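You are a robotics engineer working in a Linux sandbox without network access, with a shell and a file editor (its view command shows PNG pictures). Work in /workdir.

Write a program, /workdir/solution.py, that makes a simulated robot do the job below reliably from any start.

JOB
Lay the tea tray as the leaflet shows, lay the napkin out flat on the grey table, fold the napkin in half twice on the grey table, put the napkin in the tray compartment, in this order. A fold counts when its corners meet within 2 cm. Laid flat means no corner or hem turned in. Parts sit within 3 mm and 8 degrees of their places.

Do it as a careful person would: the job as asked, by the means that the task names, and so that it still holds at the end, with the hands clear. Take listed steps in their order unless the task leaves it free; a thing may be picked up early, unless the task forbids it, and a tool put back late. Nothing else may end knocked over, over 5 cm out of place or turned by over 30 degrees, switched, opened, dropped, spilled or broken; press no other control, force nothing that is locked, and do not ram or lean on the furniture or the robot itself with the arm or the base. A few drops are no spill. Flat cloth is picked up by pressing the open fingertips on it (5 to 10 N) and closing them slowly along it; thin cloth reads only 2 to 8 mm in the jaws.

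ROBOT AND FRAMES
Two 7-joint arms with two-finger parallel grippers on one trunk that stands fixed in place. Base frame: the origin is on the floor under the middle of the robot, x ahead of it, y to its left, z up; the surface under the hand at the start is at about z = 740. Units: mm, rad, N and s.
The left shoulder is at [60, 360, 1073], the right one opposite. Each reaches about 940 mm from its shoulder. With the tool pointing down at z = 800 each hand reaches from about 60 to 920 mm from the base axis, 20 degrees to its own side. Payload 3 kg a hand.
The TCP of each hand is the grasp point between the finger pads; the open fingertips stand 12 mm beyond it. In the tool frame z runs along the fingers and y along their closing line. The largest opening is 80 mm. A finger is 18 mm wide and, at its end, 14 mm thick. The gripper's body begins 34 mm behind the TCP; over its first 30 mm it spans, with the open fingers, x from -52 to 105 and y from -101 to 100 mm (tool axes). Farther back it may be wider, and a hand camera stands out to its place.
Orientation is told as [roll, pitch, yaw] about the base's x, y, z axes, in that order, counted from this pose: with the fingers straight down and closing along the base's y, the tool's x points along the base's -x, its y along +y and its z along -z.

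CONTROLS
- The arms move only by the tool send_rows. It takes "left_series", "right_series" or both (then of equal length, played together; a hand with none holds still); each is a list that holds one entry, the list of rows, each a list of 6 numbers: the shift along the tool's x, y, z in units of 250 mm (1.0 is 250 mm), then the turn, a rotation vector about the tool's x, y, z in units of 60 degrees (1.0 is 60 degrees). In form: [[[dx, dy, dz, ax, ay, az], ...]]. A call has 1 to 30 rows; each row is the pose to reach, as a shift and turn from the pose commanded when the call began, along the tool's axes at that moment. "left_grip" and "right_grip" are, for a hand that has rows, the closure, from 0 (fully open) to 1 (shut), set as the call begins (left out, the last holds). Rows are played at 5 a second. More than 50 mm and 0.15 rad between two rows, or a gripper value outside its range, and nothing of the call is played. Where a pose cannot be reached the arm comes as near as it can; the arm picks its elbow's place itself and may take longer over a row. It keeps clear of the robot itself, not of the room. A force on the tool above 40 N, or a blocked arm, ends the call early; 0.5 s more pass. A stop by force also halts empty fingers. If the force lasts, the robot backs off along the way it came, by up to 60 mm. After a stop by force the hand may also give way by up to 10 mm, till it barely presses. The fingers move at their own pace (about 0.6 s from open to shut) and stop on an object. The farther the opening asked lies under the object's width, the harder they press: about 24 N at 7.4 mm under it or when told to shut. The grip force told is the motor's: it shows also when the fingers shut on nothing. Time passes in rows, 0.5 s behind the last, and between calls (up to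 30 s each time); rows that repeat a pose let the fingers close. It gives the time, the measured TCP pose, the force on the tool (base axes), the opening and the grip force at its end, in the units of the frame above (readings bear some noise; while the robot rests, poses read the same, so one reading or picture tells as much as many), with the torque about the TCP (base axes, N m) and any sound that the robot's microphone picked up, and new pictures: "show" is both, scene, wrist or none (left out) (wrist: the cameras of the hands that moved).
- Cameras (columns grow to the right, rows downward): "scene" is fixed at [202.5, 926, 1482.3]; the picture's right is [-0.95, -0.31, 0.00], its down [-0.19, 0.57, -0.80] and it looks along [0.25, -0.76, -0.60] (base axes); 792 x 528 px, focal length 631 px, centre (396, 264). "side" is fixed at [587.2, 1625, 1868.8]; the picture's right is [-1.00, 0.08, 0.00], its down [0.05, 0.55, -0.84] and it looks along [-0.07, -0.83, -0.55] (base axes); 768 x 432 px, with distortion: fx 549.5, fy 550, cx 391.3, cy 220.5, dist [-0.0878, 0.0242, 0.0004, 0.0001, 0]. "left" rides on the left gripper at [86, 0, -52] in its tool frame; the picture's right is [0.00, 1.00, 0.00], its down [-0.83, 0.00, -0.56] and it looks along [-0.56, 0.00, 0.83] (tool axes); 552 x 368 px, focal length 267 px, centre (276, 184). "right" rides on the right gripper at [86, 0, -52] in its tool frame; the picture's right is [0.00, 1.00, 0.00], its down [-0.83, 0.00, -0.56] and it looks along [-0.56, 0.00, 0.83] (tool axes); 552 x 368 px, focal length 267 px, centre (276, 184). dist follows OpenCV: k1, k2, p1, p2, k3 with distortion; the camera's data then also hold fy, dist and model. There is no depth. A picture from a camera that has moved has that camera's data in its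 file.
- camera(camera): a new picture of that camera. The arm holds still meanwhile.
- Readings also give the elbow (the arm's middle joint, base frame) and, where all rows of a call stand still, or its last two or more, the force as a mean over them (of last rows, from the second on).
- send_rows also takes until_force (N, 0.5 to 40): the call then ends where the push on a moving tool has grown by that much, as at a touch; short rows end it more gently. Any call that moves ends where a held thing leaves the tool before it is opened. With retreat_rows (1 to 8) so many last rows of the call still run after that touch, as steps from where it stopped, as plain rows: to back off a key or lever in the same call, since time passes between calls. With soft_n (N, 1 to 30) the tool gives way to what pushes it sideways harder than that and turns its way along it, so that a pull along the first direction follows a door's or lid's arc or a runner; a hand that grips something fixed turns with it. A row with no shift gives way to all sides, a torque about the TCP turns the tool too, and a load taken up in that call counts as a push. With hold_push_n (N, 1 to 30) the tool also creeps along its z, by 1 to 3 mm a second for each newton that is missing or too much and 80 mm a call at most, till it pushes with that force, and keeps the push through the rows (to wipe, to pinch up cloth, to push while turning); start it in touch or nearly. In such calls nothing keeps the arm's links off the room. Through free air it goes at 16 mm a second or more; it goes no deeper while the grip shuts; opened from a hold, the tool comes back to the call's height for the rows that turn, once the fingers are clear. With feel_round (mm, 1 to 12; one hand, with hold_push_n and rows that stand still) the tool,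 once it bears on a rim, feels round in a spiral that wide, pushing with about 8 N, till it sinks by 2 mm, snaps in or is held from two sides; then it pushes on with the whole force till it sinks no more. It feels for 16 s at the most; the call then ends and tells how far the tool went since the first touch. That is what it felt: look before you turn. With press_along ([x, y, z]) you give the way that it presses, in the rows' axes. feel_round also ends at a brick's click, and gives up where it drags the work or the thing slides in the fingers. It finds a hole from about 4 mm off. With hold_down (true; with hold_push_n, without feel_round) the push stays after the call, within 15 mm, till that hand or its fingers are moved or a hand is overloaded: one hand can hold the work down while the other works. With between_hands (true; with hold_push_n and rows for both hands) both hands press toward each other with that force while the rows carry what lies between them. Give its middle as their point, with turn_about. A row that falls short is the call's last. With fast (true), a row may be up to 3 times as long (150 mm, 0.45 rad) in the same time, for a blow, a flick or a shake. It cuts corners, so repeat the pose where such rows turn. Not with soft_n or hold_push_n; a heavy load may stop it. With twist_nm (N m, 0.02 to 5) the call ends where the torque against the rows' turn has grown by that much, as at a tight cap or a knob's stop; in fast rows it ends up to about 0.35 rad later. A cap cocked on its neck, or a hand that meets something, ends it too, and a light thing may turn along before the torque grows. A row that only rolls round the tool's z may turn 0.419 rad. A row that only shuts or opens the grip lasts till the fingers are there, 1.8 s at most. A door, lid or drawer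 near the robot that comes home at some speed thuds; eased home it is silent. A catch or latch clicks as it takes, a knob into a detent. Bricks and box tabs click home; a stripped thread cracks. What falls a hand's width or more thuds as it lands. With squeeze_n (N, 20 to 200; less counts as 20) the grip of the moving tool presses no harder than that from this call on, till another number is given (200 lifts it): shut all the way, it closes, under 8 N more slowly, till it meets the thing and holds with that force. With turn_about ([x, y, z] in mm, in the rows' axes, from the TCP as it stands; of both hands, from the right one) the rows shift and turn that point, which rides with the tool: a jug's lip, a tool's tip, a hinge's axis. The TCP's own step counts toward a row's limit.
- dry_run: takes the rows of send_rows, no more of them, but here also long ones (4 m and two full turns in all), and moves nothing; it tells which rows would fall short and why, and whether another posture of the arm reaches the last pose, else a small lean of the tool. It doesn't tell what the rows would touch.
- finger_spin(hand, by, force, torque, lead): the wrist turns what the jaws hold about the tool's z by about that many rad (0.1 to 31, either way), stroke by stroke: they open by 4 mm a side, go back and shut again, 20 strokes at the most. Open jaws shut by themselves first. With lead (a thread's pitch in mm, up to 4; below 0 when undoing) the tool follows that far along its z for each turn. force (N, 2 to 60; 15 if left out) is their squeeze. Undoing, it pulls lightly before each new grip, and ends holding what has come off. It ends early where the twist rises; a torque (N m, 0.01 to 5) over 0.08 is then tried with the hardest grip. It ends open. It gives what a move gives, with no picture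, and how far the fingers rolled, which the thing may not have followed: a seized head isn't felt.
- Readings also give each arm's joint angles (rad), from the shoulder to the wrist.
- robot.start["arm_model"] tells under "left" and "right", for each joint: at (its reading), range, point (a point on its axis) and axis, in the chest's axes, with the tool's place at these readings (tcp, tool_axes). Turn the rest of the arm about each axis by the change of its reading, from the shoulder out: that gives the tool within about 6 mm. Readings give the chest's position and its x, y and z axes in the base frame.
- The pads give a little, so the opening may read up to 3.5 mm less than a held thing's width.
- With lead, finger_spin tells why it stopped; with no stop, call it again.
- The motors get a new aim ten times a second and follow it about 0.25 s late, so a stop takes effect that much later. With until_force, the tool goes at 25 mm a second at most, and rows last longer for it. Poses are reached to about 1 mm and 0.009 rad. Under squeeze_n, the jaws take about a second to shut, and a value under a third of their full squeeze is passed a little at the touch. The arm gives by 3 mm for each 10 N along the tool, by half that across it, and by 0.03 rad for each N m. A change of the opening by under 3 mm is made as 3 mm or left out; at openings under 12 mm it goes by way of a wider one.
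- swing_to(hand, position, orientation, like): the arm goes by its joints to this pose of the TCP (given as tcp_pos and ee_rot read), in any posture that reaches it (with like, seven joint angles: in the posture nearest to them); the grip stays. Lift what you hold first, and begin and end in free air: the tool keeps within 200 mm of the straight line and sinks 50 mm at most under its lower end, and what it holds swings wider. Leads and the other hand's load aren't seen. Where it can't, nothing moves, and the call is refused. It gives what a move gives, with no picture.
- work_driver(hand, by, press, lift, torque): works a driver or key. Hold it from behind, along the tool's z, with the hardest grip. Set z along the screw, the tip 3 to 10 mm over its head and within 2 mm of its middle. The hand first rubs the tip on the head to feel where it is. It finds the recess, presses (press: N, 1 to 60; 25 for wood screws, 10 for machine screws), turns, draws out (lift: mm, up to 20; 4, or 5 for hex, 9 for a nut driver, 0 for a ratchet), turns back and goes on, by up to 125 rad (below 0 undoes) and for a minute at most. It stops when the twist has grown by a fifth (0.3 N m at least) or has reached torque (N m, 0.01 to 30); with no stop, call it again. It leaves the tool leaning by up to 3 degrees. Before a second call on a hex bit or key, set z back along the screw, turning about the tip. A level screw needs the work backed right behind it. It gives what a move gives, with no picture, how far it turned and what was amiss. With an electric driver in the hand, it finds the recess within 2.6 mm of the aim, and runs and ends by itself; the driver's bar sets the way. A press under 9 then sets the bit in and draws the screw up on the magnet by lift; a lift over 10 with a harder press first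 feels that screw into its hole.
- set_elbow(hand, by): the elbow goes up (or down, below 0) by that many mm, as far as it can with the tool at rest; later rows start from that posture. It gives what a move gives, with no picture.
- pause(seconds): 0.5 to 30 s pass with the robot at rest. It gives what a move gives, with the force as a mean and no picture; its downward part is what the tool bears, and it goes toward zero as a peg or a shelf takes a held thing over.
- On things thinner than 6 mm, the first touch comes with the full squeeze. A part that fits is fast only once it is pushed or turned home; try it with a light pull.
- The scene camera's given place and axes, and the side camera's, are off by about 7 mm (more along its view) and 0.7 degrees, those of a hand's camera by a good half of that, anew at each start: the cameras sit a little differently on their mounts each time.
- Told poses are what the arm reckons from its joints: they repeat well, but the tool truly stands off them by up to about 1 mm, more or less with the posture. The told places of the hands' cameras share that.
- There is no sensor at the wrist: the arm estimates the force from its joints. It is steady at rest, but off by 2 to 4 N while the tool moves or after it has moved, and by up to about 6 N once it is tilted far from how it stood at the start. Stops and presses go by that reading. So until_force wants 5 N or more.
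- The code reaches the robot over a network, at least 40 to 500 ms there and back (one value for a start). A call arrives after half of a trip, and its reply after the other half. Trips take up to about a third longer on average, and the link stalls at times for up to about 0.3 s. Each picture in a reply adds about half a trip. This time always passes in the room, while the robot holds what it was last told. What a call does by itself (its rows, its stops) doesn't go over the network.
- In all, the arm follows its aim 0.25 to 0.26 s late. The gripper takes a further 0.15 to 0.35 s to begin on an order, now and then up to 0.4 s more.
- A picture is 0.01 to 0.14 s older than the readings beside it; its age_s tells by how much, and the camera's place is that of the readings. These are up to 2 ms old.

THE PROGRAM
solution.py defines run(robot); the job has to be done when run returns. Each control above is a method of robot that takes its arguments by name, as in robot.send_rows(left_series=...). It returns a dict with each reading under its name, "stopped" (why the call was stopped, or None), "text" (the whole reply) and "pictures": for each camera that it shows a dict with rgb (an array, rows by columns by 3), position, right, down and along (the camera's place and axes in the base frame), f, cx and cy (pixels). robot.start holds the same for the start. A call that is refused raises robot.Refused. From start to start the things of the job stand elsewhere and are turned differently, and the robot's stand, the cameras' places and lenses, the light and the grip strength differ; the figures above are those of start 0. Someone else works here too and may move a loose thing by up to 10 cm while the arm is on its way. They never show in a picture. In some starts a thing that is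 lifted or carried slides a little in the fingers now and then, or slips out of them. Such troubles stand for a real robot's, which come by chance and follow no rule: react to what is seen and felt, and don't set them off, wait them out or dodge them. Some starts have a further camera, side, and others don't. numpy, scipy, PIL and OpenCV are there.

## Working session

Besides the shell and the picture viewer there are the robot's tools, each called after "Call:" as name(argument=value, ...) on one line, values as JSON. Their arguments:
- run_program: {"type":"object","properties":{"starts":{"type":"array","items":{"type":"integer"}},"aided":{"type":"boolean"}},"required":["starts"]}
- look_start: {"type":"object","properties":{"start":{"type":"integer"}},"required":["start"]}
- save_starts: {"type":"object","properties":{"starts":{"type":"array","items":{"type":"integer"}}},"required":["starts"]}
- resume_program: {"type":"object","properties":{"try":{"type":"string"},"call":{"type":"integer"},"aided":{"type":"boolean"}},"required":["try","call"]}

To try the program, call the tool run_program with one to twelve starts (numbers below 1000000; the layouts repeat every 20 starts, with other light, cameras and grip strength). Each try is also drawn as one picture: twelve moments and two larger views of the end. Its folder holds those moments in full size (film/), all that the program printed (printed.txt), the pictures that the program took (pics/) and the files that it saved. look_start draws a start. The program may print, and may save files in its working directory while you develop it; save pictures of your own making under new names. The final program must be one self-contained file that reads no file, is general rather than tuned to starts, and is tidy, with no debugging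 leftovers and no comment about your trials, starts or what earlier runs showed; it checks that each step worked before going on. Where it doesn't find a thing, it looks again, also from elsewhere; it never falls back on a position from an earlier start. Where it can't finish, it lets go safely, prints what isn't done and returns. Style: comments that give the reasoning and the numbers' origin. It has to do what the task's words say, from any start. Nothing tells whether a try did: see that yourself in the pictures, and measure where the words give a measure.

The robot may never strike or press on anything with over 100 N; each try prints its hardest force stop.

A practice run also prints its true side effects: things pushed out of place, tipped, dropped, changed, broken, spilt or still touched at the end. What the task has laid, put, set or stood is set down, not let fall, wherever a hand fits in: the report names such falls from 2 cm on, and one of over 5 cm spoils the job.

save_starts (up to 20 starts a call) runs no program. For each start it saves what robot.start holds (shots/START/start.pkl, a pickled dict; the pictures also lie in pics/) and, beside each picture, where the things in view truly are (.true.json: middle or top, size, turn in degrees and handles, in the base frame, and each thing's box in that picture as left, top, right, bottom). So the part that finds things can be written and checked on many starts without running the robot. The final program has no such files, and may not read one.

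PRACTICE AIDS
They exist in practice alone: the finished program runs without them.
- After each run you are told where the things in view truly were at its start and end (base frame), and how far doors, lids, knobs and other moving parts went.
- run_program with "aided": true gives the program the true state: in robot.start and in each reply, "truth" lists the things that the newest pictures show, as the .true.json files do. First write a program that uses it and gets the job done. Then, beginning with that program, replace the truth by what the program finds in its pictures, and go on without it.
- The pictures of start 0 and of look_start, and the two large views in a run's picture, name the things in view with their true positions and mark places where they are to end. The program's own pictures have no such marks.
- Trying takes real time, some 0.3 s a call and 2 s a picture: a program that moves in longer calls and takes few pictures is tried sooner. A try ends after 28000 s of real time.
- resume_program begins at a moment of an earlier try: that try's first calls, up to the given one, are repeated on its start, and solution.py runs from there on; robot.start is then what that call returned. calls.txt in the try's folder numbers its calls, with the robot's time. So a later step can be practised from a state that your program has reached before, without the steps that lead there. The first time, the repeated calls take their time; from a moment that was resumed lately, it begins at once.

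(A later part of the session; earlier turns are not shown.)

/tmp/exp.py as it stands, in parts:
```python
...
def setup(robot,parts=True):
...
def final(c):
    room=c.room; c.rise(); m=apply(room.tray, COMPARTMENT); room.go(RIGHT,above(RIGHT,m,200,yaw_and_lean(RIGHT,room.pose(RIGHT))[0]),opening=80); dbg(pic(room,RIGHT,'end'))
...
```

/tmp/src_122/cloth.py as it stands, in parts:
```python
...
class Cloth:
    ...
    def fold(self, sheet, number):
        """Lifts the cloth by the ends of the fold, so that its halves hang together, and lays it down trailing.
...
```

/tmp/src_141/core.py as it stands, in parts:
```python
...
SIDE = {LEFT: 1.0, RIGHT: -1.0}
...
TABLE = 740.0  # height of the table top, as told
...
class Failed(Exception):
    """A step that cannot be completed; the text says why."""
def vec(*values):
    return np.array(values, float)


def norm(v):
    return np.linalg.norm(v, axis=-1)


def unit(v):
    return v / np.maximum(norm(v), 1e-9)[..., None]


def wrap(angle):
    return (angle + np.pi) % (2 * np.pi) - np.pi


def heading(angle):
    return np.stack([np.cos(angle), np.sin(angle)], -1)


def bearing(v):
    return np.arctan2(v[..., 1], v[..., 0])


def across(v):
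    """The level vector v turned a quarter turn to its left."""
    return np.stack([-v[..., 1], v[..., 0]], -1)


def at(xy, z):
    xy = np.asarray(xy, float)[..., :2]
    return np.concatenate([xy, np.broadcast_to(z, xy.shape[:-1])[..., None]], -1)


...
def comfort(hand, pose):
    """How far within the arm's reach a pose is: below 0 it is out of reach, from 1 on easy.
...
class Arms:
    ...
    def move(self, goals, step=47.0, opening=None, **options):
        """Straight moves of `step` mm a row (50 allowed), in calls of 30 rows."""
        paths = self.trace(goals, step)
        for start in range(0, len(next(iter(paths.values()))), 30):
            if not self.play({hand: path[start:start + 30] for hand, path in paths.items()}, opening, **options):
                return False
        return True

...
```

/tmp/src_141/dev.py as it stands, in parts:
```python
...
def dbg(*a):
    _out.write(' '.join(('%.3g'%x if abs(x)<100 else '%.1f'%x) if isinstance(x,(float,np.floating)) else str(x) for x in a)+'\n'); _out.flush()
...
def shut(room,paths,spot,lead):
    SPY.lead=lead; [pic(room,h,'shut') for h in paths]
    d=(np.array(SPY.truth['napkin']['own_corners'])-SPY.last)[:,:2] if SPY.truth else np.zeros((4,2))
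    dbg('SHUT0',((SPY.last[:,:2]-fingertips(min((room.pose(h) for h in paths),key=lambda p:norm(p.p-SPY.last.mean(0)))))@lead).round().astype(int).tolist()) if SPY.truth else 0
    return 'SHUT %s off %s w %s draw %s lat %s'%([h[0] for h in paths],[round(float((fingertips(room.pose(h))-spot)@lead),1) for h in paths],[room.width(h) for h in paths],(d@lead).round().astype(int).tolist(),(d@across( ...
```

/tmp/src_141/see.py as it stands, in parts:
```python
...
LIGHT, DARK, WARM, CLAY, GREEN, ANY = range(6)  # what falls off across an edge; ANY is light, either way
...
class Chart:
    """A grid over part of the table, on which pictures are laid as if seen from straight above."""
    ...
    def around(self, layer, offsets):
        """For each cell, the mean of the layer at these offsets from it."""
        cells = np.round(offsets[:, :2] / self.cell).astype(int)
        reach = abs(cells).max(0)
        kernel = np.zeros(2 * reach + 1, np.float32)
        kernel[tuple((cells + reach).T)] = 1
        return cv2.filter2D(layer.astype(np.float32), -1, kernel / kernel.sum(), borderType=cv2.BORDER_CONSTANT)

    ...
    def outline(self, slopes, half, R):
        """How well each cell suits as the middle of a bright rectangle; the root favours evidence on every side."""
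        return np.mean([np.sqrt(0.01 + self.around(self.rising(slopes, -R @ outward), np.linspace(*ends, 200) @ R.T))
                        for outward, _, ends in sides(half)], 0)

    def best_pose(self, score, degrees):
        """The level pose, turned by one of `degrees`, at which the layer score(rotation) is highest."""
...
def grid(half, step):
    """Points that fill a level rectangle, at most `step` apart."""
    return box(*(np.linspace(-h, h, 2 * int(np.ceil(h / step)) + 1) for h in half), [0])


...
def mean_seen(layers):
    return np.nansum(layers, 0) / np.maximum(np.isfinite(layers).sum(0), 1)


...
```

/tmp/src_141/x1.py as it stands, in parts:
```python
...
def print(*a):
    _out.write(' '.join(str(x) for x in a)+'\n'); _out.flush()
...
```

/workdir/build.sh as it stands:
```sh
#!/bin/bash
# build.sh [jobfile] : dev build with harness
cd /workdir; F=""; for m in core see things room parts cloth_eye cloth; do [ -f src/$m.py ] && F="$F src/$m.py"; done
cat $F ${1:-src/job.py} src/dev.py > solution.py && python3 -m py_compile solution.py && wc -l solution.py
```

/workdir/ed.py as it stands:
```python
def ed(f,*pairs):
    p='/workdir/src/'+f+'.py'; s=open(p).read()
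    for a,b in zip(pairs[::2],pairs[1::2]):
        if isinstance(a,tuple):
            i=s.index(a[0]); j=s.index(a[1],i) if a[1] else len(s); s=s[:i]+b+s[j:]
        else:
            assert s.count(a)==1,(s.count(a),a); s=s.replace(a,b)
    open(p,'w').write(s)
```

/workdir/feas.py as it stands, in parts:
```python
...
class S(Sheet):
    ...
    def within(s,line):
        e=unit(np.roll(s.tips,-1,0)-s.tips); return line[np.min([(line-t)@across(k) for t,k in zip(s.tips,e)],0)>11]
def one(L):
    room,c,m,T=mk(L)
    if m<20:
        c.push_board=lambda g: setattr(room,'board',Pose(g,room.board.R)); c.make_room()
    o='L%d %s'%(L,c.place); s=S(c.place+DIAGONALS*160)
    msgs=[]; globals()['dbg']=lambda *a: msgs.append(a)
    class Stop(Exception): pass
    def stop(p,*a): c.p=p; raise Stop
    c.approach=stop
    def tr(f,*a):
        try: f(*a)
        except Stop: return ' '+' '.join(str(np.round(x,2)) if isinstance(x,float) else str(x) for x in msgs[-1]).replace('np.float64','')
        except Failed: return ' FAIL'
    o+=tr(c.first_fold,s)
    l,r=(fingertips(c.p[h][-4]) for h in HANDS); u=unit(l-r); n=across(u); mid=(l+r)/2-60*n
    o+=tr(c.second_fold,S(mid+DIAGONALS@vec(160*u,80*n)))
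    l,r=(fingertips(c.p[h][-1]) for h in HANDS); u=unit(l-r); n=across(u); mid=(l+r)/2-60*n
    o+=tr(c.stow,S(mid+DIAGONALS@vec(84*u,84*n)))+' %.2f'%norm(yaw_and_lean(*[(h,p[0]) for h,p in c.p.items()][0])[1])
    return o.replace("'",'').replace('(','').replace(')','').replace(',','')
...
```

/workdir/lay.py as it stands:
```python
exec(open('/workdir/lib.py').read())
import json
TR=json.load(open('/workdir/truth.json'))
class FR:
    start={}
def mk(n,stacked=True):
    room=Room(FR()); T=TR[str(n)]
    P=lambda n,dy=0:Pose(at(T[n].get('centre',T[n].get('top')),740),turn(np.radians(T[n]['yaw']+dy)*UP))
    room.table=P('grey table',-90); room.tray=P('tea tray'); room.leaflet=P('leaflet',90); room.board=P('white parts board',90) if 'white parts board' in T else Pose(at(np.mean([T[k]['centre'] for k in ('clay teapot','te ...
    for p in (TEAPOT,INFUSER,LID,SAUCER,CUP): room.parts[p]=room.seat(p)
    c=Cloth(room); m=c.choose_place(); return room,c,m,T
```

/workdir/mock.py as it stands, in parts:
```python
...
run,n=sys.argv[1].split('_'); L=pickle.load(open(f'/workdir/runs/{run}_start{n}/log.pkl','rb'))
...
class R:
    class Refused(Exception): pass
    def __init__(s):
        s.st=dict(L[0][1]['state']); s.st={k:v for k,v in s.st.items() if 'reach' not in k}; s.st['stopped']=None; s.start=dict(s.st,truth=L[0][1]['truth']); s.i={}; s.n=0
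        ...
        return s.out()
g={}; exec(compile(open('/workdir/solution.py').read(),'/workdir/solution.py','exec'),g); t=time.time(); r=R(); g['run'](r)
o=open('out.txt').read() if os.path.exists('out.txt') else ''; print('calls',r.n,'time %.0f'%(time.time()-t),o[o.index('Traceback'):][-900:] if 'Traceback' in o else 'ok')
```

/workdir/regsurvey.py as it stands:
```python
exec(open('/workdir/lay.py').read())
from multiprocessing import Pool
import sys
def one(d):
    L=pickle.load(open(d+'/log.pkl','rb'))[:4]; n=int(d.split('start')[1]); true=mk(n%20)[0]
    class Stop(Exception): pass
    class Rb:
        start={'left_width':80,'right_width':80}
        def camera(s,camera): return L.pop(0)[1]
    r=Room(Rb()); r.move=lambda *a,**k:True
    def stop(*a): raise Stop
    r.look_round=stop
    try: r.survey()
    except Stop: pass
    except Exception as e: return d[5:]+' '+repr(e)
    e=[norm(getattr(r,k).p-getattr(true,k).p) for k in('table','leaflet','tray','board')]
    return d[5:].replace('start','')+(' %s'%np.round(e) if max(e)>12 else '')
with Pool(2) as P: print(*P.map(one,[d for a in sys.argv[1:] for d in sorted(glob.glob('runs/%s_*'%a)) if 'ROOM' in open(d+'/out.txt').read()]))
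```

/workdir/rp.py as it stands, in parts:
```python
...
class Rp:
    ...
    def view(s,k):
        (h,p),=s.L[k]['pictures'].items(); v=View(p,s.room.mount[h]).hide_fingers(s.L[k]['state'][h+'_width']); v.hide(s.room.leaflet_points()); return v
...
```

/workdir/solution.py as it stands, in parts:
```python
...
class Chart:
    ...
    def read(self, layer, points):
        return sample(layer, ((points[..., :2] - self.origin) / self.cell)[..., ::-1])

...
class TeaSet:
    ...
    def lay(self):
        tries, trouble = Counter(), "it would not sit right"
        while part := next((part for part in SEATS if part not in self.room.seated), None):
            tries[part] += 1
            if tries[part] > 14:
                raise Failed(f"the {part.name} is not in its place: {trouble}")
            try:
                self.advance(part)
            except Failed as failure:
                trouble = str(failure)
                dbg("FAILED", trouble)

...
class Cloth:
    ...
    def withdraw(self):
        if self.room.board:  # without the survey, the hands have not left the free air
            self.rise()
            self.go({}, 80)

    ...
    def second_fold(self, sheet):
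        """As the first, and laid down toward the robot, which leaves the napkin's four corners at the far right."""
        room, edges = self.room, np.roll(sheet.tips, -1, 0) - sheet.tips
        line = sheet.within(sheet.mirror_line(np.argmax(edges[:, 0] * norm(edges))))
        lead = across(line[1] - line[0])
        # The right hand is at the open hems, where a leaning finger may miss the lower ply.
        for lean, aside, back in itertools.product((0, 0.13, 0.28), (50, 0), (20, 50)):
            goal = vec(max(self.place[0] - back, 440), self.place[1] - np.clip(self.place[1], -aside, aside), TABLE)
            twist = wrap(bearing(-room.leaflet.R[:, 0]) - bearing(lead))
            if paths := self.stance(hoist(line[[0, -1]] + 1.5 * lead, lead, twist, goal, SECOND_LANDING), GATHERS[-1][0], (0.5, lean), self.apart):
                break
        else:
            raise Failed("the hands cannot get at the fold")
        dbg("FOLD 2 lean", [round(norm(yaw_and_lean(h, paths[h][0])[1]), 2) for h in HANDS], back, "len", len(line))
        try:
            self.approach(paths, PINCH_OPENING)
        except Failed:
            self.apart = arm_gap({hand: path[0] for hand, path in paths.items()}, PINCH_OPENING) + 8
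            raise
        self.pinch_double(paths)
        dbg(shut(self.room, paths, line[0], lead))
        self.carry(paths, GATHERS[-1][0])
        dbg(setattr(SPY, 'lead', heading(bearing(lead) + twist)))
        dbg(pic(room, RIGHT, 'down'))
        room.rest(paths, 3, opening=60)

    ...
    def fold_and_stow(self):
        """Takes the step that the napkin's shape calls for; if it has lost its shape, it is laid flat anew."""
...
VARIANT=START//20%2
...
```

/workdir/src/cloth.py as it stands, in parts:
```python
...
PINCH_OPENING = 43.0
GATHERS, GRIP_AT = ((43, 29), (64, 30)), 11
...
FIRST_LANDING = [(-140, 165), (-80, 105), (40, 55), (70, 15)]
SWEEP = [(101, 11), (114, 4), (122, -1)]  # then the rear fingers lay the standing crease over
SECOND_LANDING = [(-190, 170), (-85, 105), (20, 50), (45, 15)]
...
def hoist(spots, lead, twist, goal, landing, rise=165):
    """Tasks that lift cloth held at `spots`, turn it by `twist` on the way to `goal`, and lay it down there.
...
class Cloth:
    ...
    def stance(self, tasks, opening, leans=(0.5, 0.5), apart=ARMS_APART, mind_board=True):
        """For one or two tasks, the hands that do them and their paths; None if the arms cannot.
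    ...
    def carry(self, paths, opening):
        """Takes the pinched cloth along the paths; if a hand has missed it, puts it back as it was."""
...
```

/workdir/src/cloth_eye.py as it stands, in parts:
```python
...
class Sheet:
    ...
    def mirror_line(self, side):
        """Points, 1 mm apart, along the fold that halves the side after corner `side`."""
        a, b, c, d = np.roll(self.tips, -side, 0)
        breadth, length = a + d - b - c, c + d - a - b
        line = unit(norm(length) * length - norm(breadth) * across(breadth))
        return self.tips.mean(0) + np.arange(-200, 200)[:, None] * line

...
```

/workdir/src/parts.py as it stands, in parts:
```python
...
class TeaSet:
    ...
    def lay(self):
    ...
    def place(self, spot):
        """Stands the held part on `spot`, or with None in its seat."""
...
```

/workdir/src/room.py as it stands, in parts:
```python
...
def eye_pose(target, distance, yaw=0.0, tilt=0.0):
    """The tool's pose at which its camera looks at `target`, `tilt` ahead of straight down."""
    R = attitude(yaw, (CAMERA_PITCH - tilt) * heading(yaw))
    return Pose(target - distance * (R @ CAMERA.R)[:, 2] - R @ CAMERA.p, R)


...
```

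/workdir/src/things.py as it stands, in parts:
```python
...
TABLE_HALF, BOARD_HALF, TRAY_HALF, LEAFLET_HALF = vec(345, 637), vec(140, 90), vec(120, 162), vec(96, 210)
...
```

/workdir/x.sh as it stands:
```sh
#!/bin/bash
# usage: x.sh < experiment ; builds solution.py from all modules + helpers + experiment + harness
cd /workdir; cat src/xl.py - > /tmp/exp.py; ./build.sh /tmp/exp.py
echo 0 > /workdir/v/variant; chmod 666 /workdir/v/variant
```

```bash
cd /workdir; cat > /tmp/ed4.py <<'E'
from ed import ed
ed('room',
 "Chart(vec(570, 0), vec(378, 850), 3.0)  # all that the arms reach beyond the robot's own base plate","Chart(vec(550, 0), vec(400, 850), 3.0)  # all that the arms reach",
 "        self.table = chart.best_pose(lambda R: chart.outline(slopes, TABLE_HALF, R), range(-4, 5))\n",
 '''        # The robot's own base plate has an edge like the table's front, but beyond that comes the darker floor.
        bright = mean_seen([chart.lay(view, np.minimum(view.channels[LIGHT] / np.median(view.channels[LIGHT]), 0.9), TABLE) for view in views])
        front = grid((20, TABLE_HALF[1] - 100), 6) + vec(30 - TABLE_HALF[0], 0, 0)
        self.table = chart.best_pose(lambda R: chart.outline(slopes, TABLE_HALF, R) * chart.around(bright, front @ R.T), range(-4, 5))
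''')
E
python3 /tmp/ed4.py; timeout 400 python3 regsurvey.py 053 061 122 123 026; ls shots | tr '\n' ' '
```

```text
053_0 053_12 053_16 053_21 053_26 [ 9.  3.  2. 23.] 053_28 053_30 053_31 053_35 [ 7.  3.  2. 29.] 053_5 053_7 053_9 061_22 061_24 061_34 061_38 122_40 122_43 122_44 122_47 122_49 122_51 122_52 122_53 122_54 122_55 [11.  5.  4. 27.] 122_56 122_58 [ 3. 13.  2.  2.] 123_33 123_37 026_13 026_14 026_17 026_18 026_2 026_4
0 1 10 11 12 13 14 15 16 17 18 19 2 3 4 5 6 7 8 9 
```

```bash
cd /workdir; cat > /tmp/ed5.py <<'E'
from ed import ed
ed('cloth',
 ("            poses = {hand: eye_pose(at(self.place + vec(40, 175","            room.move({hand: [pose, pose]"),
 '''            poses = {hand: max((eye_pose(at(self.place + vec(40, aside * SIDE[hand]), TABLE), np.hypot(ahead, 370), tilt=np.arctan2(ahead, 370))
                                for aside in (175, 205, 235)), key=lambda pose: min(comfort(hand, pose), 0.2)) for hand in HANDS}
''',
 ("        for a, b, twist, back in itertools.product(insets","        else:\n            raise Failed(\"the hands cannot get at the fold\")\n        dbg(\"FOLD 1"),
 '''        for a, b, twist, back, aside in itertools.product(insets, insets, (-1.1, -0.9), (20, 55), (40, 15, 60, -10)):
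            # A little nearer than its place, or its far end would meet the leaflet, but not under the left shoulder.
            goal = vec(max(self.place[0] - back, 455), self.place[1] - aside)
            paths = self.stance(hoist(line[[a, -1 - b]], lead, twist, at(goal, TABLE), FIRST_LANDING + SWEEP), PINCH_OPENING)
            # It lands with the ends of the next fold 64 mm behind the goal and 72 ahead of it, give or take 15.
            if paths and self.plan_second(goal + np.outer((-79, 57), heading(bearing(lead) + twist)), [0]):
                break
''',
 ("    def second_fold(",'        dbg("FOLD 2 lean"'),'''    def plan_second(self, ends, leans):
        """Paths for the second fold. The right hand is at the open hems, where a leaning finger may miss the lower ply."""
        lead = across(unit(ends[1] - ends[0]))
        twist = wrap(bearing(-self.room.leaflet.R[:, 0]) - bearing(lead))
        for lean, aside, back in itertools.product(leans, (50, 0), (20, 50)):
            goal = vec(max(self.place[0] - back, 440), self.place[1] - np.clip(self.place[1], -aside, aside), TABLE)
            if paths := self.stance(hoist(ends + 1.5 * lead, lead, twist, goal, SECOND_LANDING), GATHERS[-1][0], (0.5, lean), self.apart):
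                return paths
        return None

    def second_fold(self, sheet):
        """As the first, and laid down toward the robot, which leaves the napkin's four corners at the far right."""
        room, edges = self.room, np.roll(sheet.tips, -1, 0) - sheet.tips
        line = sheet.within(sheet.mirror_line(np.argmax(edges[:, 0] * norm(edges))))
        if not (paths := self.plan_second(line[[0, -1]], (0, 0.13, 0.28))):
            raise Failed("the hands cannot get at the fold")
''',
 ' for h in HANDS], back, "len", len(line))',' for h in HANDS], "len", len(line))',
 "twist, a, b, back)","twist, a, b, back, aside)",
 """        dbg(shut(self.room, paths, line[0], lead))
        self.carry(paths, GATHERS[-1][0])
        dbg(setattr(SPY, 'lead', heading(bearing(lead) + twist)))""","""        dbg(shut(self.room, paths, line[0], across(line[1] - line[0])))
        self.carry(paths, GATHERS[-1][0])
        dbg(setattr(SPY, 'lead', -room.leaflet.R[:2, 0]))""")
E
python3 /tmp/ed5.py; sed -i 's/mid=(l+r)\/2-60\*n$/mid=(l+r)\/2-66*n/' feas.py; time timeout 500 python3 feas.py | cut -c1-130
```

```text
L0 [546. 128.] FOLD 1 lean [0.5 0.28] -1.1 0 0 55 15 FOLD 2 lean [0.36 0.0] len 137 STOW -0.05 [left] 0.13
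L1 [540. 104.] FOLD 1 lean [0.5 0.28] -1.1 0 0 20 40 FOLD 2 lean [0.36 0.0] len 137 STOW -0.33 [right] 0.00
L2 [546.  86.] FOLD 1 lean [0.13 0.13] -1.1 0 0 20 40 FOLD 2 lean [0.36 0.0] len 137 STOW -0.26 [right] 0.00
L3 [504. 146.] FOLD 1 lean [0.0 0.13] -1.1 0 0 20 40 FOLD 2 lean [0.36 0.0] len 137 STOW 0.1 [right] 0.00
L4 [528. 116.] FOLD 1 lean [0.0 0.13] -1.1 0 0 20 40 FOLD 2 lean [0.36 0.0] len 137 STOW 0.44 [right] 0.00
L5 [498. 116.] FOLD 1 lean [0.13 0.0] -1.1 0 0 20 40 FOLD 2 lean [0.36 0.0] len 137 STOW -0.38 [right] 0.00
L6 [486. 122.] FOLD 1 lean [0.5 0.5] -1.1 0 0 20 40 FOLD 2 lean [0.36 0.0] len 137 STOW 0.0 [right] 0.00
L7 [450. 236.] FOLD 1 lean [0.28 0.13] -1.1 0 0 20 40 FOLD 2 lean [0.36 0.0] len 137 STOW -0.07 [left] 0.13
L8 [504.  32.] FOLD 1 lean [0.13 0.13] -1.1 0 0 55 40 FOLD 2 lean [0.36 0.0] len 137 STOW 0.02 [right] 0.00
L9 [546. 206.] FOLD 1 lean [0.5 0.28] -1.1 0 0 20 40 FOLD 2 lean [0.36 0.0] len 137 STOW -0.12 [right] 0.00
L10 [498. 110.] FOLD 1 lean [0.13 0.0] -1.1 0 0 20 40 FOLD 2 lean [0.36 0.0] len 137 STOW -0.42 [left] 0.13
L11 [552. 188.] FOLD 1 lean [0.13 0.13] -1.1 0 0 20 40 FOLD 2 lean [0.36 0.0] len 137 STOW 0.44 [right] 0.00
L12 [534. 260.] FOLD 1 lean [0.5 0.28] -1.1 0 0 55 40 FOLD 2 lean [0.36 0.0] len 137 STOW 0.54 [right] 0.00
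L13 [480. -46.] FOLD 1 lean [0.0 0.13] -1.1 0 0 20 40 FOLD 2 lean [0.36 0.0] len 137 STOW 0.14 [right] 0.00
L14 [540. 134.] FOLD 1 lean [0.0 0.13] -1.1 0 0 20 40 FOLD 2 lean [0.36 0.0] len 137 STOW 0.7 [right] 0.13
L15 [564. 176.] FOLD 1 lean [0.5 0.13] -1.1 0 0 20 40 FOLD 2 lean [0.36 0.0] len 137 STOW 0.54 [right] 0.00
L16 [480.  38.] FOLD 1 lean [0.0 0.0] -1.1 0 0 20 40 FOLD 2 lean [0.36 0.0] len 137 STOW 0.12 [right] 0.13
L17 [462.   8.] FOLD 1 lean [0.0 0.0] -1.1 0 0 20 15 FOLD 2 lean [0.28 0.0] len 137 STOW 0.23 [right] 0.13
L18 [540.  80.] FOLD 1 lean [0.0 0.13] -1.1 0 0 20 40 FOLD 2 lean [0.36 0.0] len 137 STOW -0.4 [right] 0.00
L19 [528. 164.] FOLD 1 lean [0.5 0.28] -1.1 0 0 20 40 FOLD 2 lean [0.36 0.0] len 137 STOW -0.31 [right] 0.00
real	1m26.972s
user	2m18.141s
sys	0m20.628s
```

```bash
cd /workdir; cat > final.py <<'E'
# final.py : writes the clean solution.py from src/
import re,ast
s=''.join(open('/workdir/src/%s.py'%m).read() for m in 'core see things room parts cloth_eye cloth job'.split())
s=''.join(l for l in s.splitlines(True) if not l.strip().startswith('dbg('))
s=s.replace("except Failed as failure:\n            pass","except Failed:\n            pass")
assert not re.search(r'dbg|SPY|VARIANT',s)
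open('/workdir/solution.py','w').write(s); t=ast.parse(s)
names=[n.id for n in ast.walk(t) if isinstance(n,ast.Name) and isinstance(n.ctx,ast.Load)]+[n.attr for n in ast.walk(t) if isinstance(n,ast.Attribute) and isinstance(n.ctx,ast.Load)]
defs=[n.name for n in ast.walk(t) if isinstance(n,(ast.FunctionDef,ast.ClassDef))]+[n.id for n in ast.walk(t) if isinstance(n,ast.Name) and isinstance(n.ctx,ast.Store)]+[n.attr for n in ast.walk(t) if isinstance(n,ast.Attribute) and isinstance(n.ctx,ast.Store)]
print(len(s.splitlines()),'lines; unused:',sorted(set(defs)-set(names)-{'_','run','__init__'}),'long:',sum(len(l)>140 for l in s.splitlines()))
for f in ast.walk(t):
    if isinstance(f,ast.FunctionDef):
        ld={n.id for n in ast.walk(f) if isinstance(n,ast.Name) and isinstance(n.ctx,ast.Load)}
        un=({a.arg for a in f.args.args}|{n.id for n in ast.walk(f) if isinstance(n,ast.Name) and isinstance(n.ctx,ast.Store)})-ld-{'_','self'}
        if un: print(f.name,un)
E
python3 final.py; ./build.sh; cat > /tmp/e8.py <<'E'
def run(robot):
    room,c=setup(robot,2); c.fold_and_stow(); c.withdraw(); dbg(c.doubts)
E
./x.sh < /tmp/e8.py; timeout 250 python3 mock.py 123_4; grep -E "^(DO|FOLD|SHAPE|STOW|FAIL)" /tmp/m_start4/out.txt | cut -c1-120; ./build.sh
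```

```text
2009 lines; unused: ['on_level'] long: 6
spread {'gain'}
2133 solution.py
2134 solution.py
s not in the compartment")[folds])
Failed: the napkin is not in the compartment

calls 279 time 29 Traceback (most recent call last):
  File "/workdir/solution.py", line 2096, in run
    try: _run(SPY)
         ~~~~^^^^^
  File "/workdir/solution.py", line 2050, in run
    room,c=setup(robot,2); c.fold_and_stow(); c.withdraw(); dbg(c.doubts)
                           ~~~~~~~~~~~~~~~^^
  File "/workdir/solution.py", line 2021, in fold_and_stow
    raise Failed(("the napkin is not folded", "the napkin is folded only once", "the napkin is not in the compartment")[folds])
Failed: the napkin is not in the compartment


DO drag (2, 3) 743.1 ['left', 'right'] [([430.0, 43.0], [-53.0, -82.0]), ([547.0, -32.0], [85.0, -53.0])]
DO drag (0, 2) 453.3 ['left', 'right'] [([538.0, 118.0], [73.0, 68.0]), ([378.0, -38.0], [-0.0, 0.0])]
DO drag (0, 1) 205.7 ['left', 'right'] [([611.0, 184.0], [69.0, 72.0]), ([421.0, 123.0], [-30.0, 95.0])]
DO scrape 3 33 ['right'] [([470.0, 126.0], [-215.0, 0.0])]
DO drag (0, 3) 22.5 ['left', 'right'] [([643.0, 258.0], [31.0, 5.0]), ([631.0, -37.0], [44.0, 4.0])]
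DO drag square 12.8 ['left', 'right'] [([407.0, 218.0], [-5.0, 4.0]), ([642.0, -4.0], [5.0, -4.0])]
FOLD 1 lean [np.float64(0.0), np.float64(0.13)] -1.1 0 0 20 40
SHAPE 1 [165.  328.5] 0.823
FOLD 2 lean [np.float64(0.36), np.float64(0.0)] len 84
SHAPE 2 [164.7 173. ] 0.835
STOW 0.472 ['right']
SHAPE 2 [160.9 164.2] 0.952
STOW 0.442 ['right']
SHAPE 2 [160.9 164.7] 0.951
STOW 0.44 ['right']
SHAPE 2 [160.9 164.7] 0.951
STOW 0.44 ['right']
SHAPE 2 [160.9 164.7] 0.951
STOW 0.44 ['right']
SHAPE 2 [160.9 164.7] 0.951
STOW 0.44 ['right']
SHAPE 2 [160.9 164.7] 0.951
2133 solution.py
```

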